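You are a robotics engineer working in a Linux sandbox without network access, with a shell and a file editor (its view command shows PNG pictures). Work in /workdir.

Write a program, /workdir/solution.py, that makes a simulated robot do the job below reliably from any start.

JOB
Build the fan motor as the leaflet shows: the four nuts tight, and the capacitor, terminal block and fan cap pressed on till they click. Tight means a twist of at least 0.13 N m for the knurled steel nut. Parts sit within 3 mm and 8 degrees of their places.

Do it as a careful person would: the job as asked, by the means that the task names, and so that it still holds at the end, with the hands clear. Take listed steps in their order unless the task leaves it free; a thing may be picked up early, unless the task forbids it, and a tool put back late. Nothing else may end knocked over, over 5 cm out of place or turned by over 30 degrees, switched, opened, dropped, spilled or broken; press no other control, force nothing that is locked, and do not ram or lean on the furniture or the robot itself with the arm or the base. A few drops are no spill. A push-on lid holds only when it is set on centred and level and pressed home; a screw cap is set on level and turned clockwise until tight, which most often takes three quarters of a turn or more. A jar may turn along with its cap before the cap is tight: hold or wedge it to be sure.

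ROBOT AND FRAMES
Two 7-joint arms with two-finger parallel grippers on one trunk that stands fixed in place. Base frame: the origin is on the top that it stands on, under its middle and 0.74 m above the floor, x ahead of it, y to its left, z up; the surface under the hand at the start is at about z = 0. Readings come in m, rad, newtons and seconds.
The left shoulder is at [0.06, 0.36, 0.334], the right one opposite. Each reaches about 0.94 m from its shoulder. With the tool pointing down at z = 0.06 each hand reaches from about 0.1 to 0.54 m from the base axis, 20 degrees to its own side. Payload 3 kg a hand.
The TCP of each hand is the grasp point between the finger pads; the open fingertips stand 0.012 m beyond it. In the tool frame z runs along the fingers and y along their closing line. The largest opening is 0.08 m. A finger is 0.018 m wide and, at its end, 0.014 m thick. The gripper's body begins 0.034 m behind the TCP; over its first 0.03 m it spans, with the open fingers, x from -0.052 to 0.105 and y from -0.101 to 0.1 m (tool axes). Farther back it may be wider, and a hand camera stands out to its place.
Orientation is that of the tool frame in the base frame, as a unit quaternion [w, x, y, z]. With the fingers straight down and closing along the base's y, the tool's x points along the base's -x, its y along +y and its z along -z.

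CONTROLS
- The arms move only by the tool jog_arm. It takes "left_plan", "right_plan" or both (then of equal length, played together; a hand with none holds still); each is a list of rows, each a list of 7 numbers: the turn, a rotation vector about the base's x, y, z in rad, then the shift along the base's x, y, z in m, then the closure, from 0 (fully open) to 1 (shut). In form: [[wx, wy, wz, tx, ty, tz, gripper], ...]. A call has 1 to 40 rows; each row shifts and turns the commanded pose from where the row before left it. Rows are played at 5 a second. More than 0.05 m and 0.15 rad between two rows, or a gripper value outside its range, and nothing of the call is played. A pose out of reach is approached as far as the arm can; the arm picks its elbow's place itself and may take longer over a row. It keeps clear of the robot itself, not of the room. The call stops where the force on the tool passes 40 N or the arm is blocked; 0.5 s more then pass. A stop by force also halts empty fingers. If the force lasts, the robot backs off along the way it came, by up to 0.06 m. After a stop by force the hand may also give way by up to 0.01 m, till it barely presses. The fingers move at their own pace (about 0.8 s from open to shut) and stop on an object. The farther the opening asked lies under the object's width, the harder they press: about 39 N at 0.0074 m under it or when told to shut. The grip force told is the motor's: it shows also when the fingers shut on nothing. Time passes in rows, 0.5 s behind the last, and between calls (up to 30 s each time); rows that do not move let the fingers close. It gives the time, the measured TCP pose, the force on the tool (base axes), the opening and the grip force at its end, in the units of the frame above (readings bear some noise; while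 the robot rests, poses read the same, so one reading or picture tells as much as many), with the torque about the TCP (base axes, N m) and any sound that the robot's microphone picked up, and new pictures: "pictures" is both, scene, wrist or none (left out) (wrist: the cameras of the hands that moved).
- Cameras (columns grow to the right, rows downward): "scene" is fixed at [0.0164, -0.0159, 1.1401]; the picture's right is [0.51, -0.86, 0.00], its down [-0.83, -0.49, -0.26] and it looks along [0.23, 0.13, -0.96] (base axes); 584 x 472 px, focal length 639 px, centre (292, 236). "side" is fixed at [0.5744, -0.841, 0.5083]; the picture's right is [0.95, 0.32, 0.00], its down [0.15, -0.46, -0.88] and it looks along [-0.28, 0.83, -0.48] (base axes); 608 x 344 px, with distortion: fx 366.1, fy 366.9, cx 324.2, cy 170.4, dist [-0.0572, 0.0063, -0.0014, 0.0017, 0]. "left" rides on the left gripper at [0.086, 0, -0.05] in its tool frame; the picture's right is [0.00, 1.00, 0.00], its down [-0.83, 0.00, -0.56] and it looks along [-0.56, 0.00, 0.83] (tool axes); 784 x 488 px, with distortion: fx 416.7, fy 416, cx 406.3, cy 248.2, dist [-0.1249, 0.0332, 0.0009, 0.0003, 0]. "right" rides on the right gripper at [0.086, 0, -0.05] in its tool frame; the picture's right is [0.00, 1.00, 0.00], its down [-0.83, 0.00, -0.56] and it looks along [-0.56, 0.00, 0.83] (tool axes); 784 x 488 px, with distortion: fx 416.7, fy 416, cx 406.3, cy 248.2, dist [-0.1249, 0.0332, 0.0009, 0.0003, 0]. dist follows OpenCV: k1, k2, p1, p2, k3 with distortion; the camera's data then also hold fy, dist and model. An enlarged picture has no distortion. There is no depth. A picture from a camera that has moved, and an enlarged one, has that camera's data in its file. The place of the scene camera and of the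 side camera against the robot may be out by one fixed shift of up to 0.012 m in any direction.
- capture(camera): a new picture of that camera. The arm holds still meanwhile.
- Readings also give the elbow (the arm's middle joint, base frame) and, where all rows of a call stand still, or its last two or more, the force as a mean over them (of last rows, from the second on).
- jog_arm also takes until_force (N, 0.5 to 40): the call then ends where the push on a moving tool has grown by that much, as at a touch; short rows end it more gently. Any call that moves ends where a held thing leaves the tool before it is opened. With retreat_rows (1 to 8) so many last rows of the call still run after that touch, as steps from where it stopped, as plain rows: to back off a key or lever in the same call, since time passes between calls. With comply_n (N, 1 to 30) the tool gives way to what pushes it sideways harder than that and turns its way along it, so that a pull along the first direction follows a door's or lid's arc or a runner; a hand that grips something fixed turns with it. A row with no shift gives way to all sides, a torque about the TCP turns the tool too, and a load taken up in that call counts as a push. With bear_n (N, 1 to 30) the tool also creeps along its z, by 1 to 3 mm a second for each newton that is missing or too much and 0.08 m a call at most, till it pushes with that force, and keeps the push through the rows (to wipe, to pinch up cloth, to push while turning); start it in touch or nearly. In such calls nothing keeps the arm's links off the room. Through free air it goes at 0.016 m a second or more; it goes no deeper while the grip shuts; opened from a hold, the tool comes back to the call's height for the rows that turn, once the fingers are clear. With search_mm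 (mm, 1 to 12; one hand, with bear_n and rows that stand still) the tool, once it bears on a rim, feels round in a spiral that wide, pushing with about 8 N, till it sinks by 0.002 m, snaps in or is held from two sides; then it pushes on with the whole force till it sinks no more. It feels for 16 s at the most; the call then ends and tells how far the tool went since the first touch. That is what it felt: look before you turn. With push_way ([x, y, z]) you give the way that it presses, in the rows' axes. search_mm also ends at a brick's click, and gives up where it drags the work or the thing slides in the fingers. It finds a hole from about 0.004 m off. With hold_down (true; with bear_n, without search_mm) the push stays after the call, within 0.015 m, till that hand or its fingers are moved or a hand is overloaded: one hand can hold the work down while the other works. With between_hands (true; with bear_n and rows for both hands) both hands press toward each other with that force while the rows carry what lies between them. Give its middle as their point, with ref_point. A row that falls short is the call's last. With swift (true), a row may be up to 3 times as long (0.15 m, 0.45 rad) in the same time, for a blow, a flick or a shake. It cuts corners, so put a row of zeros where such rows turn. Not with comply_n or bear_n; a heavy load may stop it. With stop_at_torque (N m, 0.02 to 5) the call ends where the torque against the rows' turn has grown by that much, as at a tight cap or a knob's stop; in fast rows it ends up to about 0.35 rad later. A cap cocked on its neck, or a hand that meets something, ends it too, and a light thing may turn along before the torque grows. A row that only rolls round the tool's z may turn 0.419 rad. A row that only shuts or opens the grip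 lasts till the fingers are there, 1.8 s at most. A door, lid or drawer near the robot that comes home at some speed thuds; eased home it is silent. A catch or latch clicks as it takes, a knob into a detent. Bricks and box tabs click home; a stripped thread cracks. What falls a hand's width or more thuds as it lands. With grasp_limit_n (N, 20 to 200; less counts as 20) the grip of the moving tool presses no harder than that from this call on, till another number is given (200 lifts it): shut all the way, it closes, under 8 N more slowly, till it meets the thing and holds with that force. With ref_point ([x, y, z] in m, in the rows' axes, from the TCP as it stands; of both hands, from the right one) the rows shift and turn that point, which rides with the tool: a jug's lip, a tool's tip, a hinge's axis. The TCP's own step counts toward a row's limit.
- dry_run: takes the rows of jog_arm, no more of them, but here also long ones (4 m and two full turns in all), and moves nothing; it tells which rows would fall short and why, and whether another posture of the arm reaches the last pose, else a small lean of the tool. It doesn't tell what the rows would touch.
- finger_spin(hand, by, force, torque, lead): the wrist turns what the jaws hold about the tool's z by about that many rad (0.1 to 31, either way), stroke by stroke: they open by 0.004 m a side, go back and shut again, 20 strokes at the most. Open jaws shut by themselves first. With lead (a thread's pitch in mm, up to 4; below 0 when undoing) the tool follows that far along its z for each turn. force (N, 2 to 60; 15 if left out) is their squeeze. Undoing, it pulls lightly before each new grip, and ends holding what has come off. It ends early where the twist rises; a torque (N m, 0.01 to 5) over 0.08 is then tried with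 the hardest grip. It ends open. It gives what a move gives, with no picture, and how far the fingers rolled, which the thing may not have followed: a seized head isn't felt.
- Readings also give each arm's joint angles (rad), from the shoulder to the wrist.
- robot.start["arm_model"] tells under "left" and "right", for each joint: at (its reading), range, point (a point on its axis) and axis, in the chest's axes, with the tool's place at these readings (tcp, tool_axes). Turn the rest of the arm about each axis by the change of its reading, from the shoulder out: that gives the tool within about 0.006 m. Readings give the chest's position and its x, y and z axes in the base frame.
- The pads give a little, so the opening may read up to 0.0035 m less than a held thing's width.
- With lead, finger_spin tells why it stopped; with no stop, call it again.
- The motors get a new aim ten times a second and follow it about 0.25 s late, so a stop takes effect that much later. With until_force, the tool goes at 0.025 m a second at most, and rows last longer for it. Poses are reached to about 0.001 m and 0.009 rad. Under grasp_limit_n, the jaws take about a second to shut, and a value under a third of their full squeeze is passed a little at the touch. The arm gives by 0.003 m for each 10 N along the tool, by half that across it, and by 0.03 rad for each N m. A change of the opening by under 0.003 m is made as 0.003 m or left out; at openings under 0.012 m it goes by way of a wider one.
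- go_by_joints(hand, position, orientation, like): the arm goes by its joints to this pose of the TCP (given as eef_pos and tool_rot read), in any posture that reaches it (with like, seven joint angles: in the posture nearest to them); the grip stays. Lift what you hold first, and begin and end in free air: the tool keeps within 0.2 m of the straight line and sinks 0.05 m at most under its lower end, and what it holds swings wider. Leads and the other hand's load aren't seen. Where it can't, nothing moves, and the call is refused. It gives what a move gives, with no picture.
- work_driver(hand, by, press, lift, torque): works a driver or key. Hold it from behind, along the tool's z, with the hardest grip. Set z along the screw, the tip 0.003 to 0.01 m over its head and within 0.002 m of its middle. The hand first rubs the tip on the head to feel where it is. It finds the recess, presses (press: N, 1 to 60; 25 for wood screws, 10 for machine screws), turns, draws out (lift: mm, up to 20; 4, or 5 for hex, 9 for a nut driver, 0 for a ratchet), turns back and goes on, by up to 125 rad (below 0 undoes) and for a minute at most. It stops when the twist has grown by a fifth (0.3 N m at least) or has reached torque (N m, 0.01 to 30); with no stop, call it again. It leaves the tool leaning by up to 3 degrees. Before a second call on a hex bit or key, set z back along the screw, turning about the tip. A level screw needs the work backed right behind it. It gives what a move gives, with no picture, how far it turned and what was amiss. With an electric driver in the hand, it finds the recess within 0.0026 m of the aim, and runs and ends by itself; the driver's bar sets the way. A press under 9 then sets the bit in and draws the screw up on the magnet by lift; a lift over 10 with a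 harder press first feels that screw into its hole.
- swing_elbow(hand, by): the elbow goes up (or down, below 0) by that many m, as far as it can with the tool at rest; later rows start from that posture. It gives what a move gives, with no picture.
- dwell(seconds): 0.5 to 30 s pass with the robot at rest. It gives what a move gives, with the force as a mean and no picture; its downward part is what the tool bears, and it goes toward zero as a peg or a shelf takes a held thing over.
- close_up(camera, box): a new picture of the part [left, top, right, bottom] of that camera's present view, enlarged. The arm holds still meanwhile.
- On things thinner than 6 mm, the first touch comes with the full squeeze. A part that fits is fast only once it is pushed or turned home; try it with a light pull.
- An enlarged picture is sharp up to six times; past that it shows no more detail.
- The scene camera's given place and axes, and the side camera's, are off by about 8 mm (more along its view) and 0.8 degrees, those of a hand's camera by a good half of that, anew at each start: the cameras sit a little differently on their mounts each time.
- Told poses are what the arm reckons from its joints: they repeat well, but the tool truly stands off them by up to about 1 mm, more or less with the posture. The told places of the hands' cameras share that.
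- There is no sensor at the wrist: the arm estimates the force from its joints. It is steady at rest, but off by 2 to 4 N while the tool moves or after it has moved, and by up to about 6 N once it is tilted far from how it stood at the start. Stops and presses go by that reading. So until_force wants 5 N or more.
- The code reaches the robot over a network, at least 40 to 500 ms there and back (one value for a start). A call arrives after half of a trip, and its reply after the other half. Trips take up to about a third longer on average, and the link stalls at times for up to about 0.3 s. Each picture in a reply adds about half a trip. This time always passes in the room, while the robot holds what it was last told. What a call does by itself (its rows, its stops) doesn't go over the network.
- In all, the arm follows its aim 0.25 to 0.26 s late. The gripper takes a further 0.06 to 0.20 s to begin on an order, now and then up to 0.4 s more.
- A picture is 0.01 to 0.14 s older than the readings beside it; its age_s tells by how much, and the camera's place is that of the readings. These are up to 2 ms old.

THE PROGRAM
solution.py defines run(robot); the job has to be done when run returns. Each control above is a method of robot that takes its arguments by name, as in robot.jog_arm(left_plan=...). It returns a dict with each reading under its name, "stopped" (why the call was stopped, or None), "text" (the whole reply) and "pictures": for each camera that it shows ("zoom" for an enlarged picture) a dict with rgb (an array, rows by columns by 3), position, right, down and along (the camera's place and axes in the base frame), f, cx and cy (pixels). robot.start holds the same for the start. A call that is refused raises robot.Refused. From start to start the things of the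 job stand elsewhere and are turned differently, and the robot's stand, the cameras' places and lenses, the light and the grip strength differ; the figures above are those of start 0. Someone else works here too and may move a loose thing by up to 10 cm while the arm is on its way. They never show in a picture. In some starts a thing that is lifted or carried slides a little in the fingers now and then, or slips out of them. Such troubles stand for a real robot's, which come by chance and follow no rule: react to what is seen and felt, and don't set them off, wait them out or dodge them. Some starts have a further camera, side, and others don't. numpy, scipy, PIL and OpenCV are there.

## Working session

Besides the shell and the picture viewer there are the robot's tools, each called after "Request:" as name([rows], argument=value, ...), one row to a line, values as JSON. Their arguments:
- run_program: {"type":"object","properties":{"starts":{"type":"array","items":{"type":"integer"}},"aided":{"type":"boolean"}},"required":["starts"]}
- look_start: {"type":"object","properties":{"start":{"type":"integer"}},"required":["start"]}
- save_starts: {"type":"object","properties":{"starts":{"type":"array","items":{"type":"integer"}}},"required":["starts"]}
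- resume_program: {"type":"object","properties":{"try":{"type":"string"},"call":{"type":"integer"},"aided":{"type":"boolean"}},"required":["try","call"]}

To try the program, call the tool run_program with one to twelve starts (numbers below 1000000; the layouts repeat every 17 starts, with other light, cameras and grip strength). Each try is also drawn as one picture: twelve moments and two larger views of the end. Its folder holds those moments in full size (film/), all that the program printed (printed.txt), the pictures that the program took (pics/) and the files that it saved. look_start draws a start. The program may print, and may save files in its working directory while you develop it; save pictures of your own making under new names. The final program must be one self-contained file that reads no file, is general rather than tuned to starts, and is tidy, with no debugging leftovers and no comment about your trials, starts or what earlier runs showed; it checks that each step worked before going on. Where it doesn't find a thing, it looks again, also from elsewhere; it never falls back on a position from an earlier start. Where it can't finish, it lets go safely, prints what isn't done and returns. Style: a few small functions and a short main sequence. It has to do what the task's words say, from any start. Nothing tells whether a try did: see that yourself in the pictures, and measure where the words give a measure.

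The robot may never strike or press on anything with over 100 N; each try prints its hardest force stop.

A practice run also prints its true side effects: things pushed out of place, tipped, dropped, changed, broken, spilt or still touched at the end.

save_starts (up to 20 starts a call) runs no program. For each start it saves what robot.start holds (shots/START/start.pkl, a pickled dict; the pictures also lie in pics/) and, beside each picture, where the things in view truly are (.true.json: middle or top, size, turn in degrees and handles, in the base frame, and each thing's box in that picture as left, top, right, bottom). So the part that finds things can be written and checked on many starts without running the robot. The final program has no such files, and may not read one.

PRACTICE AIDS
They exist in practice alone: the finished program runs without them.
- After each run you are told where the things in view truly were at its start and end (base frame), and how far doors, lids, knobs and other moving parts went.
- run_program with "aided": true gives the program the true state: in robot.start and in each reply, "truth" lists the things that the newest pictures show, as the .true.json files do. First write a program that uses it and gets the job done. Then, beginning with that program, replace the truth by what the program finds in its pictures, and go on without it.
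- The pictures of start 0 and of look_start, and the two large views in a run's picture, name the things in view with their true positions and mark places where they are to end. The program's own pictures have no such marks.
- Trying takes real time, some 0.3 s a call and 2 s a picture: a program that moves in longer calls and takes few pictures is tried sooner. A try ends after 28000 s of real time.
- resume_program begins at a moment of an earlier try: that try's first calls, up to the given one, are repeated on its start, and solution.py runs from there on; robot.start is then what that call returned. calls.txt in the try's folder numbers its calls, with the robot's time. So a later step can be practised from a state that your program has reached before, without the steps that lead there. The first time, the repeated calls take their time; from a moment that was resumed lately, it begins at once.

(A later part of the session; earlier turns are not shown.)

```bash
cd /workdir; cat src/a_geo.py src/b_solid.py src/c_arm.py
```

```text
"""Builds the fan motor with two arms and their hand cameras. Lengths are in mm, poses are 4 x 4 matrices."""
import heapq
import itertools
from dataclasses import dataclass

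import cv2
import numpy as np
from scipy.spatial import cKDTree
from scipy.spatial.distance import cdist
from scipy.spatial.transform import Rotation

inv = np.linalg.inv
norm = np.linalg.norm
UP = np.array([0.0, 0.0, 1.0])


class Trouble(Exception):
    """A step did not go as planned."""


class OutOfReach(Trouble):
    """An arm has no free way to a pose."""


# ---------------------------------------------------------------- poses

def pose(place=(0, 0, 0), turn=(0, 0, 0)):
    matrix = np.eye(4)
    matrix[:3, :3] = Rotation.from_rotvec(turn).as_matrix()
    matrix[:3, 3] = place
    return matrix


def shift(x=0.0, y=0.0, z=0.0):
    return pose((x, y, z))


def spin(x=0.0, y=0.0, z=0.0):
    return pose(turn=(x, y, z))


def apply(matrix, points):
    return np.asarray(points) @ matrix[:3, :3].T + matrix[:3, 3]


def turn_of(matrix):
    return Rotation.from_matrix(matrix[:3, :3]).as_rotvec()


def wrap(angle):
    return (angle + np.pi) % (2 * np.pi) - np.pi


def yaws(count, first=0.0):
    return [spin(z=first + 2 * np.pi * k / count) for k in range(count)]


def about(point, turn):
    return shift(*point) @ turn @ shift(*-point)


def swing(way, goal):
    """The shortest turn that takes one direction to another."""
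    axis = np.cross(way, goal)
    return pose(turn=axis * np.arctan2(norm(axis), np.dot(way, goal)) / (norm(axis) + 1e-12))


def level(frame, z):
    return shift(*frame[:2, 3], z) @ spin(z=np.arctan2(frame[1, 0], frame[0, 0]))


DOWN = spin(y=np.pi)

# ---------------------------------------------------------------- arm kinematics

SHOULDER = {"left": np.array([60, 360, 334.0]), "right": np.array([60, -360, 334.0])}
SENSE = {"left": np.array([-1, 1, -1, 1, -1, 1, -1]), "right": np.ones(7)}
LIMITS = np.array([[-2.86, -1.72, -2.86, 0.11, -2.86, -0.57, -3.64], [2.86, 1.72, 2.86, 3.03, 2.86, 3.12, 2.07]])
LINKS = np.array([[0, 0, 0], [0, 0, 0], [0, 0, 316], [82.5, 0, 0], [-82.5, 0, 384], [0, 0, 0], [-88, 0, 207]])


def turns(axis, angles):
    return Rotation.from_rotvec(np.outer(angles, np.eye(3)[axis])).as_matrix()


def link_frames(side, joints):
    """Origin and axes of each link for many postures; the last link is the tool."""
    angles = np.atleast_2d(joints) * SENSE[side]
    place, axes, frames = SHOULDER[side], np.eye(3), []
    for i, link in enumerate(LINKS):
        place = place + axes @ link + np.zeros((len(angles), 3))
        axes = axes @ turns(1 if i % 2 else 2, angles[:, i])
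        frames.append((place, axes))
    return frames


def limit_margin(joints):
    return np.minimum(joints - LIMITS[0], LIMITS[1] - joints).min(axis=-1)


def postures(side, tool, step=0.04):
    """All postures that reach a tool pose, sampled along the last joint."""
    q7 = np.tile(np.arange(*LIMITS[:, 6], step), 2) * SENSE[side][6]
    branch = np.repeat([1, -1], len(q7) // 2)
    wrist_axes = tool[:3, :3] @ turns(2, -q7)
    back = np.einsum("nji,nj->ni", wrist_axes, SHOULDER[side] - tool[:3, 3] + wrist_axes @ LINKS[6])
    upper, lower = np.hypot(82.5, 316), np.hypot(82.5, 384)
    with np.errstate(invalid="ignore"):
        q4 = np.arccos(((back ** 2).sum(1) - upper ** 2 - lower ** 2) / (2 * upper * lower))
        q4 += np.arctan2(82.5, 316) + np.arctan2(82.5, 384)
        across = 82.5 - 82.5 * np.cos(q4) + 316 * np.sin(q4)
        along = -384 - 82.5 * np.sin(q4) - 316 * np.cos(q4)
        q6 = np.arctan2(-back[:, 0], back[:, 2]) + branch * np.arccos(along / np.hypot(back[:, 0], back[:, 2]))
    q6 = wrap(q6 - 1.3) + 1.3
    q5 = np.arctan2(-back[:, 1] / across, (np.cos(q6) * back[:, 0] + np.sin(q6) * back[:, 2]) / across)
    tail, wrist_axes = np.c_[q4, q5, q6, q7][np.isfinite(q5)], wrist_axes[np.isfinite(q5)]
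    if not len(tail):
        return np.zeros((0, 7))
    r = wrist_axes @ turns(1, -tail[:, 2]) @ turns(2, -tail[:, 1]) @ turns(1, -tail[:, 0])
    found = [np.c_[np.arctan2(s * r[:, 1, 2], s * r[:, 0, 2]), s * np.arccos(r[:, 2, 2].clip(-1, 1)),
                   np.arctan2(s * r[:, 2, 1], -s * r[:, 2, 0]), tail] for s in (1, -1)]
    joints = np.vstack(found) * SENSE[side]
    return joints[limit_margin(joints) > 0]


def follow(side, joints, tool):
    """The postures that many postures turn into when the tool is jogged to a nearby pose."""
    for _ in range(4):
        frames = link_frames(side, joints)
        tip, axes = frames[-1]
        hinges = [turned[:, :, 1 if i % 2 else 2] * SENSE[side][i] for i, (_, turned) in enumerate(frames)]
        rates = np.stack([np.c_[np.cross(hinge, tip - place) / 300, hinge]
                          for hinge, (place, _) in zip(hinges, frames)], axis=-1)
        twist = Rotation.from_matrix(tool[:3, :3] @ axes.transpose(0, 2, 1)).as_rotvec()
        error = np.c_[(tool[:3, 3] - tip) / 300, twist]
        joints = joints + (np.linalg.pinv(rates, 1e-3) @ error[..., None])[..., 0]
    return joints, norm(error, axis=1) < 0.003


def between(start, goal, pace, turn_pace=0.12):
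    """Evenly spaced poses after start up to goal."""
    step, turn = goal[:3, 3] - start[:3, 3], turn_of(goal @ inv(start))
    count = int(max(1, np.ceil(norm(step) / pace), np.ceil(norm(turn) / turn_pace)))
    origin = shift(*-start[:3, 3]) @ start
    return [pose(start[:3, 3] + step * k / count, turn * k / count) @ origin for k in range(1, count + 1)]


# ---------------------------------------------------------------- solids

def spaced(low, high, step):
    return np.linspace(low, high, int(np.ceil((high - low) / step)) + 1)


def slab(start, way, low, high):
    """The stretch of start + t * way that lies between low and high."""
    with np.errstate(divide="ignore", invalid="ignore"):
        first, second = (low - start) / way, (high - start) / way
    return np.fmin(first, second), np.fmax(first, second)


class Box:
    def __init__(self, x, y, z):
        self.low, self.high = np.array([x, y, z], float).T
        self.corners = np.array(list(itertools.product(x, y, z)), float)

    def cloud(self, step):
        grid = np.stack(np.meshgrid(*[spaced(*ends, step) for ends in zip(self.low, self.high)]), -1).reshape(-1, 3)
        return grid[((grid == self.low) | (grid == self.high)).any(axis=1)]

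    def gap(self, points):
        beyond = np.maximum(self.low - points, points - self.high)
        return norm(np.maximum(beyond, 0), axis=-1) + np.minimum(beyond.max(axis=-1), 0)

    def hides(self, points, eye):
        enter, leave = slab(points, eye - points, self.low + 0.3, self.high - 0.3)
        return np.maximum(enter.max(axis=1), 0) < np.minimum(leave.min(axis=1), 1)


class Tube:
    def __init__(self, z, outer, inner=0.0, at=(0, 0)):
        self.z, self.outer, self.inner, self.at = z, outer, inner, np.array(at, float)

    def cloud(self, step):
        rims = [(self.outer, z) for z in spaced(*self.z, step)]
        rims += [(r, z) for r in spaced(self.inner, self.outer, step)[:-1] for z in self.z]
        return np.array([(*self.at + r * np.array([np.cos(a), np.sin(a)]), z) for r, z in rims
                         for a in spaced(0, 2 * np.pi, min(1.0, step / max(r, 1)))[1:]])

    def hides(self, points, eye):
        start, way = points[:, :2] - self.at, (eye - points)[:, :2]
        enter, leave = slab(points[:, 2], eye[2] - points[:, 2], self.z[0] + 0.3, self.z[1] - 0.3)
        square = (way ** 2).sum(axis=1) + 1e-9
        nearest = -(start * way).sum(axis=1) / square
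        half = np.sqrt(np.maximum(nearest ** 2 - ((start ** 2).sum(axis=1) - (self.outer - 0.3) ** 2) / square, 0))
        enter, leave = np.maximum(enter, nearest - half).clip(0, 1), np.minimum(leave, nearest + half).clip(0, 1)
        widest = np.maximum(*[norm(start + t[:, None] * way, axis=1) for t in (enter, leave)])
        return (enter < leave) & (widest > (self.inner + 0.3 if self.inner else -1))


def cloud_of(solids, step):
    return np.vstack([solid.cloud(step) for solid in solids])


def fingers(opening):
    """The fingers in the tool frame."""
    spans = [((-9, 9), 14.2, (-3, 12)), ((-10, 10), 20, (-11, -3)), ((-10.5, 10.5), 26, (-34, -11))]
    return [Box(x, sorted([s * opening / 2, s * (opening / 2 + thick)]), z) for x, thick, z in spans for s in (1, -1)]


HAND = [Box((-22, 22), (-102, 102), (-50, -34)), Box((-26, 26), (-104, 104), (-72, -50)),
        Box((-32, 32), (-104, 104), (-127, -72)), Box((-52, -20), (-17, 17), (-82, -44)),
        Box((67, 92), (-13, 13), (-84, -47)), Box((92, 106), (-13, 13), (-84, -53)), Box((20, 70), (-6, 6), (-100, -65))]

# Balls that cover the arm: link, place in that link (of the right arm; the left one is its mirror image), radius.
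BALLS = np.array(
    [(0, 0, 0, z, 62) for z in (-170, -110)] + [(0, 0, y, 0, 60) for y in (-75, 0, 75)]
    + [(1, 0, 0, z, 62) for z in (110, 180, 250)] + [(3, 0, y, 0, 58) for y in (-58, 0, 58)]
    + [(3, -82, 0, z, 58) for z in (70, 160)]
    + [(4, 0, 50, -180, 44), (4, 0, 85, -120, 34), (4, 0, 92, -65, 36), (4, 0, 80, 0, 52), (4, 0, 5, 0, 54)]
    + [(5, -88, 0, z, 50) for z in (-32, 15, 65)]
    + [(6, 0, y, -66, 40) for y in (-72, -36, 0, 36, 72)] + [(6, 80, 0, -56, 32)]
    + [(6, 0, y, -8, 22) for y in (-42, 0, 42)], float)
RADII, ELBOW_BALL, TRUNK_BALLS, ARM_BALLS = BALLS[:, 4], 9, slice(0, 5), slice(5, 21)
BULKY_BALLS, MOVING_BALLS, WRIST_BALLS = slice(5, -3), slice(5, None), slice(14, None)


def ball_places(side, joints):
    origins, axes = (np.stack(each, axis=1)[:, BALLS[:, 0].astype(int)] for each in zip(*link_frames(side, joints)))
    return origins + np.einsum("nbij,bj->nbi", axes, BALLS[:, 1:4] * [1, SENSE[side][0], 1])


def own_gaps(places):
    """How far an arm's wrist and hand keep from its own trunk."""
    spans = norm(places[:, WRIST_BALLS, None] - places[:, None, TRUNK_BALLS], axis=-1)
    return (spans - RADII[WRIST_BALLS, None] - RADII[TRUNK_BALLS]).min(axis=(1, 2))


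def arm_gaps(places, other_places):
    """How far an arm keeps from the other one."""
    spans = cdist(places.reshape(-1, 3), other_places).reshape(len(places), len(BALLS), len(BALLS))
    return (spans - (RADII[:, None] + RADII)).min(axis=(1, 2))


def column_gaps(places):
    """How far an arm keeps from the room that the robot keeps free round the columns under its shoulders."""
    x, y, z = np.moveaxis(places[:, BULKY_BALLS], -1, 0)
    beside = np.hypot(x - x.clip(-5, 52), abs(y) - 360) - 92
    return (np.hypot(beside.clip(0), (z - 140).clip(0)) - RADII[BULKY_BALLS]).min(axis=1)


def room_cloud(leaflet=None):
    """The robot's stand and the room, which is laid out round the leaflet; the tightest case while that is unknown."""
    frames = [shift(470, y) for y in (-120, 0, 120)] if leaflet is None else [level(leaflet, 0)]
    x, left, right = frames[0][0, 3], frames[0][1, 3] + 610, frames[-1][1, 3] - 660
    stand = [Tube((0, 60), 58), Box((-82, 85), (-32, 32), (88, 117))]
    stand += [Tube((z, z + 100), 28, at=(-0.16 * (z - 60), 0)) for z in range(60, 800, 100)]
    stand += [Tube((0, 140), 92, at=(x0, y0)) for x0 in (52, -5) for y0 in (360, -360)]
    walls = [Box((x + 180, x + 180), (right - 300, left), (0, 800)), Box((-400, x + 180), (left, left), (0, 800)),
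             Box((-400, x - 200), (right, right), (0, 800)), Box((x - 60, x + 180), (right, left), (585, 620)),
             Box((x + 10, x + 180), (right, left), (555, 555)),
             Box((-400, x - 90), (max(left - 90, 445), left), (435, 480))]
    board = np.array([(0.58 * z - 8, y, z) for z in spaced(0, 280, 7) for y in spaced(-218, 218, 7)])
    cloth = Box((0, 180), (-520, -240), (0, 140)).cloud(8)
    return np.vstack([cloud_of(stand, 8), cloud_of(walls, 25)] + [apply(f, np.vstack([board, cloth])) for f in frames])


# ---------------------------------------------------------------- moving the arms

FULL_OPENING = 80
JOINT_WEIGHTS = np.array([1, 1, 1, 1, 1.8, 1, 0.4])
MOUNT = shift(86, 0, -50) @ spin(y=np.radians(-34)) @ spin(z=np.pi / 2)


class Arm:
    """One arm with its gripper and its camera."""

    def __init__(self, cell, side, reply):
        self.cell, self.side = cell, side
        self.opening, self.load, self.heard = FULL_OPENING, None, ""
        self.path, self.aimed, self.shunned = None, None, []
        self.take_readings(reply)
        self.lens, self.parked = reply["pictures"][side], ball_places(side, self.joints)[0]
        mount = inv(self.tool) @ camera_pose(self.lens)
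        self.told_mount = MOUNT if abs(mount - MOUNT).max() < 2 else mount
        self.mount_error, self.calibrated = np.eye(4), False

    def take_readings(self, reply):
        place, turn, self.joints, gap = (np.array(reply[f"{self.side}_{name}"], float)
                                         for name in ("eef_pos", "tool_rot", "joint angles", "finger_gap"))
        self.tool, self.gap = pose(1000 * place, Rotation.from_quat(np.roll(turn, -1)).as_rotvec()), 1000 * gap

    def command(self, control, **arguments):
        reply = getattr(self.cell.robot, control)(**arguments)
        self.take_readings(reply)
        self.heard += str(reply.get("heard", ""))
        if self.load and self.gap < 3:
            self.cell.lose(self.unload())
            raise Trouble("a part slipped out of the fingers")
        return reply

    def unload(self):
        part, self.load = self.load, None
        part.frame, part.in_hand = self.tool @ part.in_hand, None
        return part

    @property
    def other(self):
        return next(arm for arm in self.cell.arms if arm is not self)

    def jog(self, steps, **options):
        """Plays (turn, shift) steps and tells why the call was stopped, if it was."""
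        rows = [[*map(float, turn), *map(float, np.divide(step, 1000)), 1 - self.opening / FULL_OPENING]
                for turn, step in steps]
        return self.command("jog_arm", **{f"{self.side}_plan": rows}, **options)["stopped"]

    def stay(self, rows=1, **options):
        return self.jog([((0, 0, 0), (0, 0, 0))] * rows, **options)

    def slide(self, *goals, pace, **options):
        """Moves straight from pose to pose, pace mm a row."""
        tools = [self.tool]
        for goal in goals:
            tools += between(tools[-1], goal, pace)
        steps = [(turn_of(b @ inv(a)), b[:3, 3] - a[:3, 3]) for a, b in zip(tools, tools[1:])]
        for first in range(0, len(steps), 40):
            stopped = self.jog(steps[first:first + 40], **options)
            if stopped:
                return stopped
        return None

    def distance(self, goal):
        return norm(self.tool[:3, 3] - goal[:3, 3])

    def move(self, *goals, pace=30):
        """Moves straight from pose to pose through free air."""
        for poses in (goals, goals[-1:]):
            stopped = self.slide(*poses, pace=pace)
            if stopped:
                raise Trouble(stopped)
            if self.distance(goals[-1]) < 4:
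                return
        raise Trouble(f"the {self.side} hand fell short")

    def grip(self, opening, **options):
        self.opening = float(np.clip(opening, 0, FULL_OPENING))
        self.stay(**options)

    def body_gap(self, places):
        """How far the arm's balls keep from the robot itself."""
        return np.min([arm_gaps(places, self.other.parked) - 8, own_gaps(places), column_gaps(places)], axis=0)

    def clearance(self, joints, obstacles, whole_hand):
        """How far postures keep from the obstacles, from the table and from the robot itself."""
        places, moving = ball_places(self.side, joints), MOVING_BALLS if whole_hand else ARM_BALLS
        gaps = [(obstacles.query(places[:, moving], distance_upper_bound=90)[0] - RADII[moving]).min(axis=1),
                (places[:, moving, 2] - RADII[moving]).min(axis=1) - 6, self.body_gap(places)]
        if whole_hand and self.load:
            tip, axes = link_frames(self.side, joints)[-1]
            load = tip[:, None] + apply(self.load.in_hand, self.load.shape.hull) @ axes.transpose(0, 2, 1)
            gaps += [obstacles.query(load, distance_upper_bound=30)[0].min(axis=1), load[..., 2].min(axis=1)]
        return np.min(gaps, axis=0)

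    def way_is_free(self, start, goal, obstacles):
        joints = np.linspace(start, goal, int(abs(goal - start).max() / 0.06) + 3)
        heights = link_frames(self.side, joints)[-1][0][:, 2]
        if heights.min() < min(heights[0], heights[-1], 180) - 20:
            return False
        gaps = self.clearance(joints, obstacles, True)
        return bool(gaps.min() >= min(25, gaps[0] - 2, gaps[-1] - 2))

    def vias(self, goal, obstacles):
        """Free postures scattered round the way to the goal, half of them drawn towards an upright one."""
        random, upright = np.random.default_rng(len(self.shunned)), np.array([-0.2, 0, 2.55, 0, 0.8])
        vias = self.joints + random.uniform(-0.1, 1.1, (1600, 1)) * (goal - self.joints)
        vias[::2, 1:6] += random.uniform(0.4, 1, (800, 1)) * (upright - vias[::2, 1:6])
        vias += random.normal(size=(1600, 7)) * random.uniform(0.05, 0.6, (1600, 1))
        vias = vias[(limit_margin(vias) > 0.1) & (link_frames(self.side, vias)[-1][0][:, 2] > 150)]
        gaps = self.clearance(vias, obstacles, True)
        costs = norm(vias - self.joints, axis=1) + norm(vias - goal, axis=1) + np.maximum(30 - gaps, 0) / 8
        return vias[gaps > 14][costs[gaps > 14][:300].argsort()]

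    def route(self, goal, obstacles):
        """Postures that lead to the goal by straight lines of the joints; trees of ways grow from both ends."""
        if self.way_is_free(self.joints, goal, obstacles):
            return [goal]
        trees = [[self.joints]], [[goal]]
        for via in self.vias(goal, obstacles):
            for tree in trees:
                near = tree[:1] + sorted(tree[1:], key=lambda way: norm(way[-1] - via))[:2]
                tree += itertools.islice((way + [via] for way in near if self.way_is_free(way[-1], via, obstacles)), 1)
            forth, back = trees[0][-1], trees[1][-1]
            if forth[-1] is back[-1]:
                return forth[1:] + back[-2::-1]
        return None

    def travel(self, start, goal):
        """Goes from posture to posture in hops that are short enough to be taken straight."""
        length, tool = norm((goal - start) * JOINT_WEIGHTS), np.eye(4)
        (tool[:3, 3],), (tool[:3, :3],) = link_frames(self.side, goal)[-1]
        if length < 1.3:
            try:
                stopped = self.command("go_by_joints", hand=self.side, position=(tool[:3, 3] / 1000).tolist(),
                                       orientation=np.roll(Rotation.from_matrix(tool[:3, :3]).as_quat(), 1).tolist(),
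                                       like=goal.tolist())["stopped"]
                if stopped:
                    raise Trouble(stopped)
                return
            except self.cell.robot.Refused:
                if length < 0.2:
                    return self.move(tool)
        self.travel(start, (start + goal) / 2)
        self.travel((start + goal) / 2, goal)

    def strain(self, joints, obstacles):
        """Low for an upright, relaxed posture that keeps well away from the robot itself; endless for a barred one."""
        places, margin = ball_places(self.side, joints), limit_margin(joints)
        strain = (0.5 * abs(joints[:, 2]) + 0.5 * abs(joints[:, 4]) + (660 - places[:, ELBOW_BALL, 2]) / 500
                  + 4 * np.maximum(0.3 - margin, 0) + np.maximum(30 - self.body_gap(places), 0) ** 2 / 60)
        return np.where((margin > 0.03) & (self.clearance(joints, obstacles, False) > 6), strain, np.inf)

    def postures_at(self, tool, obstacles):
        """A choice of postures that reach a tool pose, most of them easy ones, and their strain."""
        joints = postures(self.side, tool)
        strain = self.strain(joints, obstacles) if len(joints) else np.zeros(0)
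        ranks = strain.argsort()[:np.isfinite(strain).sum()]
        chosen = np.r_[ranks[:20:2], ranks[20::len(ranks) // 20 + 1]]
        return joints[chosen], strain[chosen]

    def trace(self, joints, strain, path, obstacles):
        """Of some postures those that can be jogged along a path, as they are at its end, and their greatest strain."""
        for tool in [tool for a, b in zip(path, path[1:]) for tool in between(a, b, 40, 0.3)]:
            if len(joints):
                joints, reached = follow(self.side, joints, tool)
                strain = np.maximum(strain, self.strain(joints, obstacles))
                joints, strain = (each[reached & np.isfinite(strain)] for each in (joints, strain))
        return joints, strain

    def effort(self, joints, obstacles):
        """The cost of going to postures; those round which something has gone amiss are shunned."""
        amiss = sum(2 * np.exp(-3 * norm((joints - other) * JOINT_WEIGHTS, axis=1) ** 2) for other in self.shunned)
        free = (limit_margin(joints) > 0.09) & (self.clearance(joints, obstacles, True) > 10)
        return np.where(free, 0.1 * norm(joints - self.joints, axis=1) + amiss, np.inf)

    def plans(self, choices, obstacles, limit=40):
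        """From (cost, path) choices, yields the (cost, path, first posture) that the arm can carry out, best first.

        The paths are traced from their ends, where the arm has the least room, and a leg at a time.
        """
        traced, queue = {}, sorted((cost, k, len(path), None) for k, (cost, path) in enumerate(choices))
        while queue and queue[0][0] < limit:
            bound, k, legs, posture = heapq.heappop(queue)
            cost, path = choices[k]
            if not legs:
                yield bound, path, posture
                continue
            tool, later = path[legs - 1], path[legs:legs + 1]
            if id(tool) not in traced:
                traced[id(tool)] = (self.trace(*traced[id(later[0])], later + [tool], obstacles) if later
                                    else self.postures_at(tool, obstacles))
            joints, strain = traced[id(tool)]
            if len(joints):
                costs = cost + strain + (self.effort(joints, obstacles) if legs == 1 else 0)
                heapq.heappush(queue, (costs.min(), k, legs - 1, joints[costs.argmin()]))

    def least_cost(self, choices, obstacles, limit=40):
        return next(self.plans(choices, obstacles, limit), [np.inf])[0]

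    def reach(self, choices):
        """Goes to the first pose of the best path that can be had, and returns that path."""
        obstacles = cKDTree(self.cell.obstacles())
        for _ in range(4):
            for _, path, self.aimed in itertools.islice(self.plans(choices, obstacles), 1):
                route = self.route(self.aimed, obstacles)
                if route:
                    self.path = None
                    for start, goal in zip([self.joints, *route], route):
                        self.travel(start, goal)
                    self.path = path
                    return path
                self.shunned.append(self.aimed)
        raise OutOfReach(f"out of the {self.side} arm's reach")

    def rest(self):
        """Makes room for the other arm."""
        outward = -SENSE[self.side][0]
        choices = [(2 * (0.9 - bearing) + out / 200, [shift(*SHOULDER[self.side][:2]) @ spin(z=outward * bearing)
                                                      @ shift(out, 0, 250) @ DOWN])
                   for bearing in spaced(-0.15, 0.9, 0.15) for out in (310, 390)]
        self.reach(choices)
        self.parked = ball_places(self.side, self.joints)[0]


def camera_pose(data):
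    axes = np.c_[data["right"], data["down"], data["along"]]
    return pose(np.array(data["position"]) * 1000, Rotation.from_matrix(axes).as_rotvec())
```

```bash
cd /workdir; cat src/d_see.py src/e_parts.py src/f_cell.py
```

```text
# ---------------------------------------------------------------- seeing

def ring(radius, z, at=(0, 0)):
    """Points along a level circle, each with its direction."""
    a = spaced(0, 2 * np.pi, np.clip(1.5 / radius, 0.13, 0.4))[1:]
    return np.c_[at[0] + radius * np.cos(a), at[1] + radius * np.sin(a), z + 0 * a, -np.sin(a), np.cos(a), 0 * a]


def line(start, end):
    way = np.subtract(end, start)
    share = np.linspace(0.1, 0.9, int(np.clip(norm(way) / 1.5, 3, 14)))[:, None]
    return np.c_[start + share * way, 0 * share + way / norm(way)]


def polygon(corners):
    return np.vstack([line(a, b) for a, b in zip(corners, np.roll(corners, -1, axis=0))])


def rectangle(x, y, z):
    return polygon([(x[0], y[0], z), (x[1], y[0], z), (x[1], y[1], z), (x[0], y[1], z)])


def carried(matrix, edges):
    return np.c_[apply(matrix, edges[:, :3]), edges[:, 3:] @ matrix[:3, :3].T]


class Shape:
    """A thing's solids, its sharp edges, and the round solids whose outlines show."""

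    def __init__(self, solids, edges, barrels=(), sweep=()):
        self.solids, self.edges, self.barrels, self.own = solids, np.vstack(edges), barrels, [solids]
        self.cloud, self.hull = cloud_of([*solids, *sweep], 4), cloud_of([*solids, *sweep], 25)
        self.height = self.cloud[:, 2].max()
        self.middle = np.array([0, 0, self.height / 2])
        self.radius = norm(self.cloud - self.middle, axis=1).max()

    def edges_from(self, eye):
        edges = [self.edges]
        for barrel in self.barrels:
            way = eye[:2] - barrel.at
            for side in (1, -1) * int(norm(way) > 1.5 * barrel.outer):
                a = np.arctan2(way[1], way[0]) + side * np.arccos(barrel.outer / norm(way))
                edges.append(line(*[(*barrel.at + barrel.outer * np.array([np.cos(a), np.sin(a)]), z) for z in barrel.z]))
        edges = np.vstack(edges)
        return edges[~hidden(self.solids, edges[:, :3], eye)]


class Assembly:
    """The shape of the base together with the parts that are built onto it."""

    def __init__(self, base, parts):
        self.members = [(inv(base.frame) @ part.frame, part.shape) for part in parts]
        self.own, self.middle, self.radius = [part.shape.solids for part in parts], base.shape.middle, base.shape.radius

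    def edges_from(self, eye):
        edges = np.vstack([carried(frame, shape.edges_from(apply(inv(frame), eye))) for frame, shape in self.members])
        for frame, shape in self.members:
            edges = edges[~hidden(shape.solids, apply(inv(frame), edges[:, :3]), apply(inv(frame), eye))]
        return edges


def hidden(solids, points, eye):
    return np.any([solid.hides(points, eye) for solid in solids], axis=0)


class Picture:
    """An undistorted picture; screens are the (pose, solids) of what may stand in the way."""

    def __init__(self, data, arm, screens):
        self.rgb = cv2.GaussianBlur(data["rgb"].astype(np.float32), (0, 0), 0.7)
        self.focal, self.centre = data["f"], np.array([data["cx"], data["cy"]])
        self.size = np.array(self.rgb.shape[1::-1])
        self.told, self.arm, self.screens, self.fields = camera_pose(data), arm, screens, {}

    @property
    def camera(self):
        return self.told @ self.arm.mount_error

    def project(self, in_camera):
        return in_camera[:, :2] / in_camera[:, 2:] * self.focal + self.centre

    def pixels(self, points):
        return self.project(apply(inv(self.camera), np.atleast_2d(points)))

    def shows(self, pixels, border=3):
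        return ((pixels > border) & (pixels < self.size - 1 - border)).all(axis=-1)

    def faces(self, point, border=10):
        ahead = apply(inv(self.camera), point)[2] > 60
        return ahead and self.shows(self.pixels(point), border)[0]

    def place(self, pixel, z):
        """The point at height z that a pixel shows."""
        eye, way = self.camera[:3, 3], self.camera[:3, :3] @ [*(pixel - self.centre) / self.focal, 1]
        return eye + way * (z - eye[2]) / way[2]

    def unscreened(self, points, own=()):
        eye = self.camera[:3, 3]
        free = np.ones(len(points), bool)
        for frame, solids in self.screens:
            if solids not in own:
                free &= ~hidden(solids, apply(inv(frame), points), apply(inv(frame), eye))
        return free

    def clear_share(self, shape, frame):
        """The share of a shape that is in the picture and not behind other things."""
        points = apply(frame, shape.cloud[::3])
        return np.mean(self.unscreened(points, shape.own) & self.shows(self.pixels(points)))

    def outline(self, shape, frame):
        """The visible edge points of a shape, their pixels and the edges' normals there."""
        edges = shape.edges_from(apply(inv(frame), self.camera[:3, 3]))
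        placed = carried(frame, edges)
        pixels = self.pixels(placed[:, :3])
        along = self.pixels(placed[:, :3] + 0.1 * placed[:, 3:]) - pixels
        normals = along[:, ::-1] * [1, -1] / (norm(along, axis=1, keepdims=True) + 1e-9)
        keep = self.unscreened(placed[:, :3], shape.own)
        return edges[keep, :3], pixels[keep], normals[keep]

    def sample(self, pixels):
        pixels = pixels.astype(np.float32)
        return cv2.remap(self.rgb, pixels[..., 0], pixels[..., 1], cv2.INTER_CUBIC, borderMode=cv2.BORDER_REPLICATE)

    def field(self, shrink):
        """The edges of the shrunken picture as vectors of length up to 1 at twice their normals' angle."""
        if shrink not in self.fields:
            small = cv2.GaussianBlur(self.rgb, (0, 0), 0.6 * shrink)[::shrink, ::shrink]
            down, right = np.gradient(small, axis=(0, 1))
            xx, yy, xy = (right ** 2).sum(axis=2), (down ** 2).sum(axis=2), (right * down).sum(axis=2)
            self.fields[shrink] = np.dstack([xx - yy, 2 * xy]) / (xx + yy + 25)[..., None]
        return self.fields[shrink]

    def match(self, shape, frame, reach):
        """How well a shape's outline fits when it is shifted across the view by up to reach, and where it fits best."""
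        middle = apply(inv(self.camera) @ frame, shape.middle)
        _, pixels, normals = self.outline(shape, frame)
        if len(pixels) < 12 or middle[2] < 40:
            return 0.0, frame
        scale = self.focal / middle[2]
        shrink = int(max(1, round(scale * np.clip(shape.radius / 40, 0.3, 1.2))))
        pixels, span = np.round(pixels / shrink).astype(int), int(np.ceil(reach * scale / shrink))
        corner, field = pixels.min(axis=0), self.field(shrink)
        size = pixels.max(axis=0) - corner + 1
        if size.max() > 2 * max(field.shape):
            return 0.0, frame
        pattern = np.zeros((*size[::-1], 2), np.float32)
        np.add.at(pattern, tuple((pixels - corner).T[::-1]), np.c_[normals ** 2 @ [1, -1], 2 * normals.prod(axis=1)])
        window = cv2.warpAffine(field, np.c_[np.eye(2), span - corner], tuple(map(int, size + 2 * span)), flags=0)
        scores = cv2.GaussianBlur(cv2.matchTemplate(window, pattern, cv2.TM_CCORR), (0, 0), 0.5) / len(pixels)
        step = (np.array(np.unravel_index(scores.argmax(), scores.shape)[::-1]) - span) * shrink / scale
        return float(scores.max()), shift(*self.camera[:3, :2] @ step) @ frame

    def nearest_edges(self, pixels, normals, reach):
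        """For each pixel the best edge within reach along its normal, and how far to trust that."""
        offsets = spaced(-np.ceil(reach) - 1, np.ceil(reach) + 1, 0.5)
        across = pixels[:, None] + offsets[:, None] * normals[:, None]
        profile = sum(self.sample(across + k * (normals[:, ::-1] * [1, -1])[:, None]) for k in (-1.5, 0, 1.5)) / 3
        slope = norm(profile[:, 2:] - profile[:, :-2], axis=2)
        peaks = (slope[:, 1:-1] >= slope[:, 2:]) & (slope[:, 1:-1] > slope[:, :-2])
        merit = peaks * np.sqrt(slope[:, 1:-1]) * np.exp(-0.5 * (offsets[2:-2] / (0.6 * reach)) ** 2)
        best = merit.argmax(axis=1)
        before, peak, after = (slope[np.arange(len(best)), best + k] for k in range(3))
        offset = offsets[best + 2] + 0.25 * (before - after) / np.minimum(before - 2 * peak + after, -1e-6)
        trust = (merit.max(axis=1) > 0) * self.shows(pixels) * np.clip((peak - 2) / 8, 0, 1)
        return pixels + normals * np.where(trust > 0, offset, 0)[:, None], trust


def fit(shape, frame, pictures, doubt, reaches=(8, 5, 3, 2, 2), mount_doubt=None):
    """The pose at which a shape's edges lie best on those in the pictures, and the share found in the last picture.

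    doubt tells how far the given pose may be out along and about its own axes (mm, rad). With mount_doubt, the
    camera's mount is corrected too.
    """
    arm, middle = pictures[0].arm, shift(*shape.middle)
    scale, mount = np.r_[doubt, mount_doubt or ()], arm.mount_error

    def moved(x):
        x = x * scale
        if mount_doubt:
            arm.mount_error = mount @ pose(x[6:9], x[9:])
        return frame @ middle @ pose(x[:3], x[3:6]) @ inv(middle)

    def misses(x, matches):
        placed = moved(x)
        return np.concatenate([((picture.pixels(apply(placed, points)) - found) * normals).sum(axis=1)
                               for picture, points, normals, found, _ in matches])

    x = np.zeros(len(scale))
    for reach in reaches:
        placed = moved(x)
        outlines = [(picture, *picture.outline(shape, placed)) for picture in pictures]
        matches = [(picture, points, normals, *picture.nearest_edges(pixels, normals, reach))
                   for picture, points, pixels, normals in outlines if len(points)]
        if not matches or matches[-1][0] is not pictures[-1]:
            return frame, 0.0
        trust = np.concatenate([match[-1] for match in matches])
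        miss = misses(x, matches)
        rates = np.stack([misses(x + step, matches) - miss for step in np.eye(len(x)) * 1e-3], axis=1) / 1e-3
        step = np.zeros(len(x))
        for _ in range(5):
            weight = trust / (1 + ((miss + rates @ step) / (0.3 * reach)) ** 2) / reach ** 2
            step = -np.linalg.solve(rates.T * weight @ rates + np.eye(len(x)), rates.T @ (weight * miss) + x)
        x = x + step
    picture, _, _, found, trust = matches[-1]
    return moved(x), float(trust @ (abs(misses(x, matches[-1:])) < 1.5) / max(picture.shows(found).sum(), 30))


def locate(shape, frames, pictures, reach, doubt):
    """Searches the last picture round likely poses of a shape, and fits the first and the best finds to all pictures."""
    picture, starts, expected = pictures[-1], frames[:1], apply(frames[0], shape.middle)
    for _, frame in sorted((picture.match(shape, frame, reach) for frame in frames), key=lambda find: -find[0])[:3]:
        middle = apply(frame, shape.middle)
        at_height = picture.place(picture.pixels(middle)[0], expected[2])
        starts.append(shift(*at_height - middle) @ frame if doubt[2] < 1 else frame)
    scale = picture.focal / norm(expected - picture.camera[:3, 3])
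    reaches = np.maximum(scale * np.array([1.2, 0.8, 0.5, 0.3, 0.2, 0.1]), 2)
    return max((fit(shape, start, pictures, doubt, reaches) for start in starts), key=lambda trial: trial[1])


# ---------------------------------------------------------------- the parts

def rings(*sizes, at=(0, 0)):
    return np.vstack([ring(radius, z, at) for radius, z in sizes])


def repeated(edges, count):
    return np.vstack([carried(spin(z=2 * np.pi * k / count), edges) for k in range(count)])


def base_shape():
    studs = [Tube((12, 79), 2.5, at=stud) for stud in STUDS]
    solids = [Box((-89.6, 89.6), (-51.7, 51.7), (0, 11)), Tube((12, 32), 32.7, 29.1, AXIS), Tube((12, 28), 29, 26, AXIS),
              Tube((12, 22), 14.6, 11.8, AXIS), Tube((12, 23.6), 15.9, 13.6, SOCKET),
              Box((48, 76), (-36, -20), (12, 14.8)), Box((53.3, 70.7), (-30.8, -25.2), (15, 22))]
    edges = [rectangle((-89.6, 89.6), (-51.7, 51.7), 10.9), rectangle((-58, -12), (-48.9, -39.9), 12.2),
             rectangle((48, 76), (-36, -20), 14.8), rectangle((53.3, 70.7), (-30.8, -25.2), 22),
             rings((15.9, 23.6), (13.6, 23.6), at=SOCKET),
             rings((14.55, 21.9), (11.85, 21.9), (5.05, 16.8), (32.7, 31.9), (29.1, 31.9), at=AXIS)]
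    return Shape(solids + studs + [Tube((79, 82), 1.5, at=stud) for stud in STUDS], edges, studs)


def shield_shape():
    ends = [(48.08, 0), (0, 48.08), (-48.08, 0), (0, -48.08)]
    solids = [Tube((0, 11), 15, 5.4), Tube((11, 17), 14.9, 11.6), Box((-42, 42), (-5, 5), (0, 5)),
              Box((-5, 5), (-42, 42), (0, 5))] + [Tube((0, 5), 7.3, 3.3, end) for end in ends]
    arm = [line((14, 7.5, 5), (42, 4.9, 5)), line((14, -7.5, 5), (42, -4.9, 5)), rings((7.3, 4.9), (3.4, 4.9), at=ends[0])]
    return Shape(solids, [repeated(np.vstack(arm), 4), rings((14.8, 17), (11.8, 17), (5.4, 9.7))])


def fan_shape():
    corners = [(10.6, -4.8, 3.3), (38.2, -16.6, 3.3), (44.3, -11.9, 3.3), (45.8, 0, 6.8), (44.3, 11.9, 10.3),
               (38.2, 16.6, 10.3), (10.6, 4.8, 10.3)]
    blade = np.vstack([line(a, b) for a, b in zip(corners, corners[1:])])
    hub = Tube((0, 16), 11, 3.1)
    return Shape([hub], [repeated(blade, 5), rings((10.9, 15.9), (3.1, 16), (10.9, 0.1), (3.1, 0))], [hub],
                 sweep=[Tube((3, 11), 45, 11)])


def block_shape():
    x, y = (-13.2, 13.2), (-7.4, 7.4)
    edges = [rectangle(x, y, z) for z in (0, 9, 19.8)] + [line((a, b, 0), (a, b, 20)) for a in x for b in y]
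    edges += [ring(2.4, 20, (a, 0)) for a in (-8, 0, 8)] + [rectangle((-9.2, 9.2), (-3.3, 3.3), 0)]
    return Shape([Box(x, y, (0, 19.9))], edges)


def leaflet_shape():
    rows = [line((x, y, 0), (x, y + 100, 0)) for x in (0, 94) for y in (-200, -100, 0, 100)]
    columns = [line((x, y, 0), (x + 87, y, 0)) for x in (7, 94) for y in (-210, -40, 121, 210)]
    return Shape([Box((0, 300), (-210, 210), (-4, 0))], rows + columns + 2 * [rectangle((12, 79), (-180, -61), 0)])


def turned_shape(barrels, sizes, others=()):
    return Shape([*barrels, *others], [rings(*sizes)], barrels)


AXIS, SOCKET, HEADER, PITCH = (-35, 0), (62, 24), (62, -28), 0.8
STUDS = [(AXIS[0] + x, y) for x, y in ((-34, -34), (34, 34), (-34, 34), (34, -34))]
LEAFLET = leaflet_shape()
STAND = turned_shape([], [(18.3, 24), (15.7, 24), (4.3, 9)], [Tube((0, 25), 18.3, 15.7), Tube((0, 6), 25)])
BEARING = turned_shape([Tube((0, 7), 11, 4.3)], [(r, z) for r in (4.7, 6.2, 9.4, 10.55) for z in (0, 7)])
STATOR = turned_shape([Tube((10, 36.4), 28.9, 15.9)],
                      [(28.8, 36.15), (15.9, 36.3), (28.8, 10.3), (15.1, 10.9), (25.4, 40.2), (17.1, 40.8)],
                      [Tube((0, 10), 24, 18.5), Tube((36.5, 46), 24, 18.5)])
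ROTOR = turned_shape([Tube((14.2, 38.7), 14.7), Tube((42, 78.9), 3.9), Tube((78.9, 102), 3), Tube((0, 11), 3.9)],
                     [(13.45, 41.85), (14.7, 38.6), (14.65, 14.1), (3.87, 78.7), (2.1, 103), (13.4, 11)],
                     [Tube((11, 41.75), 13.4), Tube((102, 103), 2)])
SLEEVE = turned_shape([Tube((0.6, 55.4), 6, 2.8)], [(6, 55.4), (2.7, 55.1), (6, 0.5), (2.7, 0.9)],
                      [Tube((0, 56), 5, 3.8)])
NUT = turned_shape([Tube((4.3, 12.6), 9, 3)], [(8.5, 12.9), (2.85, 12.5), (9, 4.3), (6.3, 0), (2.85, 0.3)],
                   [Tube((0, 13), 6, 3.2)])
CAP = turned_shape([Tube((0, 12), 8)], [(8, 11.9), (6, 13.9), (8.1, 0.4), (3.1, 0)], [Tube((12, 14), 6)])
CAPACITOR = turned_shape([Tube((1, 45), 12.5)], [(12.55, 25.6), (12.55, 35.6), (12.5, 0.6), (11.9, 45.7), (10.6, 48.7)],
                         [Tube((0, 49), 11)])
UPRIGHT, LYING, INVERTED = np.eye(4), spin(y=np.pi / 2), spin(y=np.pi)


@dataclass(eq=False)
class Kind:
    shape: Shape
    tips: tuple                # the ways it can rest, the usual one first
    grip: float = 0            # height of the tool point when it is held upright
    count: int = 1
    symmetry: int = 0          # how often it looks the same in a turn; 0 if it is round
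    facings: tuple = ()        # the ways the hand may face on it, unless any will do
    tint: tuple = (0, 0)       # the shares of it that look red and green


ANY_WAY = (UPRIGHT, LYING, INVERTED)
# In the order in which they are looked for: the hardest to mistake first.
KINDS = {
    "base": Kind(base_shape(), (UPRIGHT,), symmetry=1),
    "fan": Kind(fan_shape(), (UPRIGHT, INVERTED), 23, symmetry=5),
    "shield": Kind(shield_shape(), (UPRIGHT, INVERTED), 19, symmetry=4, facings=yaws(4, np.pi / 4)),
    "bearing": Kind(BEARING, (UPRIGHT, LYING), 15.5, count=2, tint=(0.35, 0)),
    "stator": Kind(STATOR, (UPRIGHT, LYING), 38, tint=(0.25, 0)),
    "sleeve": Kind(SLEEVE, (UPRIGHT, LYING), 56, count=4),
    "stand": Kind(STAND, (UPRIGHT,)),
    "cap": Kind(CAP, ANY_WAY, 18, tint=(0.9, 0)),
    "block": Kind(block_shape(), (LYING @ spin(z=np.pi / 2), *ANY_WAY), 22, symmetry=2, facings=yaws(2), tint=(0, 0.9)),
    "nut": Kind(NUT, ANY_WAY, 17.5, count=4),
    "capacitor": Kind(CAPACITOR, (LYING, UPRIGHT, INVERTED), 46),
    "rotor": Kind(ROTOR, (UPRIGHT, LYING), 75),
}

# ---------------------------------------------------------------- the work place

class Part:
    def __init__(self, name, frame):
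        self.name, self.kind, self.shape, self.frame = name, KINDS[name], KINDS[name].shape, frame
        self.built = name == "base"
        self.in_hand, self.upward, self.attempts = None, UP, 0

    @property
    def middle(self):
        return apply(self.frame, self.shape.middle)

    @property
    def cloud(self):
        return apply(self.frame, self.shape.cloud)

    def face(self, direction):
        """Of the part's own directions in which it has a face or its round side, the nearest one."""
        if abs(direction[2]) > 0.7:
            return np.sign(direction[2]) * UP
        across = direction * [1, 1, 0]
        if self.name == "block":
            across *= abs(across) == abs(across).max()
        return across / norm(across)

    def stand(self, upward):
        """Takes it that one of the part's own directions points straight up."""
        self.frame = about(self.middle, swing(self.frame[:3, :3] @ upward, UP)) @ self.frame


def unfold(robot):
    """Brings both hands in front of their shoulders, clear of the shelf."""
    plans = {}
    for side, shoulder in SHOULDER.items():
        step = np.array([350, shoulder[1], 250]) / 1000 - robot.start[f"{side}_eef_pos"]
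        plans[f"{side}_plan"] = [[0, 0, 0, *map(float, step / 14), 0]] * 14 + [[0] * 7] * 3
    return robot.jog_arm(**plans, pictures="wrist")


class Cell:
    """The robot and what is known about the things round it."""

    def __init__(self, robot):
        self.robot, self.room, self.unseen = robot, room_cloud(), Box((0, 650), (-650, 700), (110, 110)).cloud(15)
        self.parts, self.lost, self.mistaken, self.flat, self.placed, self.done = [], [], [], [], {}, []
        reply = unfold(robot)
        self.arms, self.at_work = [Arm(self, side, reply) for side in SHOULDER], None

    def named(self, name):
        return [part for part in self.parts if part.name == name]

    @property
    def base(self):
        return self.named("base")[0]

    def standing(self, but=None):
        return [part for part in self.parts if part is not but and part.in_hand is None]

    def obstacles(self, but=None):
        return np.vstack([self.room, self.unseen] + [part.cloud for part in self.standing(but)])

    def call_on(self, arm):
        """Gives the table to one arm."""
        if self.at_work is not arm:
            arm.other.rest()
            self.at_work = arm

    def arms_for(self, place):
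        return sorted(self.arms, key=lambda arm: abs(norm((place - SHOULDER[arm.side])[:2]) - 430))

    def lose(self, part):
        self.lost.append(part)
        if not part.built:
            self.parts.remove(part)

    def move_base(self, frame):
        change = frame @ inv(self.base.frame)
        for part in self.parts:
            if part.built:
                part.frame = change @ part.frame


def look(arm, centre, radius):
    """An enlarged picture of what lies within a radius of a point."""
    lens, cell = arm.lens, arm.cell
    seen = apply(inv(arm.tool @ arm.told_mount @ arm.mount_error), centre)
    corners = seen + [[-1.6 * radius, -radius, 0], [1.6 * radius, radius, 0]]
    corners[:, :2] = np.clip(corners[:, :2] / seen[2], -1.2, 1.2) * seen[2]
    matrix = np.array([[lens["f"], 0, lens["cx"]], [0, lens["fy"], lens["cy"]], [0, 0, 1]])
    pixels = cv2.projectPoints(corners, np.zeros(3), np.zeros(3), matrix, np.array(lens["dist"]))[0].reshape(2, 2)
    size = np.array(lens["rgb"].shape[1::-1])
    half = np.clip((pixels[1] - pixels[0]) / 2, size / 12, size / 2)
    middle = np.clip(pixels.mean(axis=0), half, size - half)
    data = cell.robot.close_up(camera=arm.side, box=[int(v) for v in (*middle - half, *middle + half)])["pictures"]["zoom"]
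    arm.tool = camera_pose(data) @ inv(arm.told_mount)
    screens = [(arm.tool, fingers(arm.gap))] + [(part.frame, part.shape.solids) for part in cell.standing()
                                                if norm(part.middle - centre) < radius + 120]
    if arm.load:
        screens.append((arm.tool @ arm.load.in_hand, arm.load.shape.solids))
    return Picture(data, arm, screens)


def view_pose(arm, centre, yaw, pitch, distance):
    turned = spin(z=yaw) @ spin(y=pitch) @ DOWN
    return shift(*centre - apply(turned @ arm.told_mount, [0, 0, distance])) @ turned


def view(arm, centre, radius=500, distance=350, yaw=0.0, pitch=0.6, aside=0.0):
    """A list of one picture of a point from about the given side, or an empty one if the arm cannot get there."""
    bearing, mirror = np.arctan2(*(centre - SHOULDER[arm.side])[1::-1]), SENSE[arm.side][0]
    changes = itertools.product((0, -0.4, 0.4), (0, 0.15, -0.15, 0.3, -0.3), (0, 30, -30), (0, -50, 50, -100, 100))
    try:
        arm.cell.call_on(arm)
        arm.reach([(2 * abs(turn) + 3 * abs(tip) + abs(back) / 60 + abs(step) / 40,
                    [view_pose(arm, centre, bearing + mirror * (yaw + turn), pitch + tip, distance + back)
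                     @ shift(y=mirror * (aside + step))]) for turn, tip, back, step in changes])
    except Trouble:
        return []
    return [look(arm, centre, radius)]


def rough_mount(arm, pictures, back):
    """Shifts the camera and the base till they agree, the camera being set back so far: (score, mount error, base)."""
    arm.mount_error, frame, shape = shift(z=-back), arm.cell.base.frame, arm.cell.base.shape
    for reach in (25, 15, 8):
        scores, frames = zip(*[picture.match(shape, frame, reach) for picture in pictures])
        steps = [(found - frame)[:3, 3] for found in frames]
        askew = np.mean([step @ picture.camera[:3, :3] for step, picture in zip(steps, pictures)], axis=0)
        arm.mount_error = arm.mount_error @ shift(*-askew)
        steps = [step - picture.camera[:3, :3] @ askew for step, picture in zip(steps, pictures)]
        frame = shift(*np.mean(steps, axis=0)[:2]) @ frame
    return sum(scores), arm.mount_error, level(frame, 0)


def calibrate(arm):
    """Finds how the camera sits on the hand from several views of the base."""
    base, pictures = arm.cell.base, []
    for yaw, pitch, aside in ((0, 0.6, 100), (0, 0.6, -100), (-0.9, 0, 0), (1.1, 0, 0), (3.0, 0, 0)):
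        pictures += view(arm, base.middle - 15 * UP, 80, 250, yaw, pitch, aside)
    trials = [rough_mount(arm, pictures, back) for back in range(-24, 25, 6) if len(pictures) >= 3]
    for _, arm.mount_error, frame in sorted(trials, key=lambda trial: -trial[0])[:3]:
        frame, _ = fit(base.shape, frame, pictures, (3, 3, 1, 0.003, 0.003, 0.02), (16, 12, 8, 5, 3, 2, 2),
                       (4, 4, 6, 0.012, 0.012, 0.012))
        if min(fit(base.shape, frame, [picture], (0.1,) * 3 + (0.001,) * 3, (2,))[1] for picture in pictures) > 0.55:
            arm.cell.move_base(frame)
            arm.calibrated = True
            return
    arm.mount_error = np.eye(4)
```

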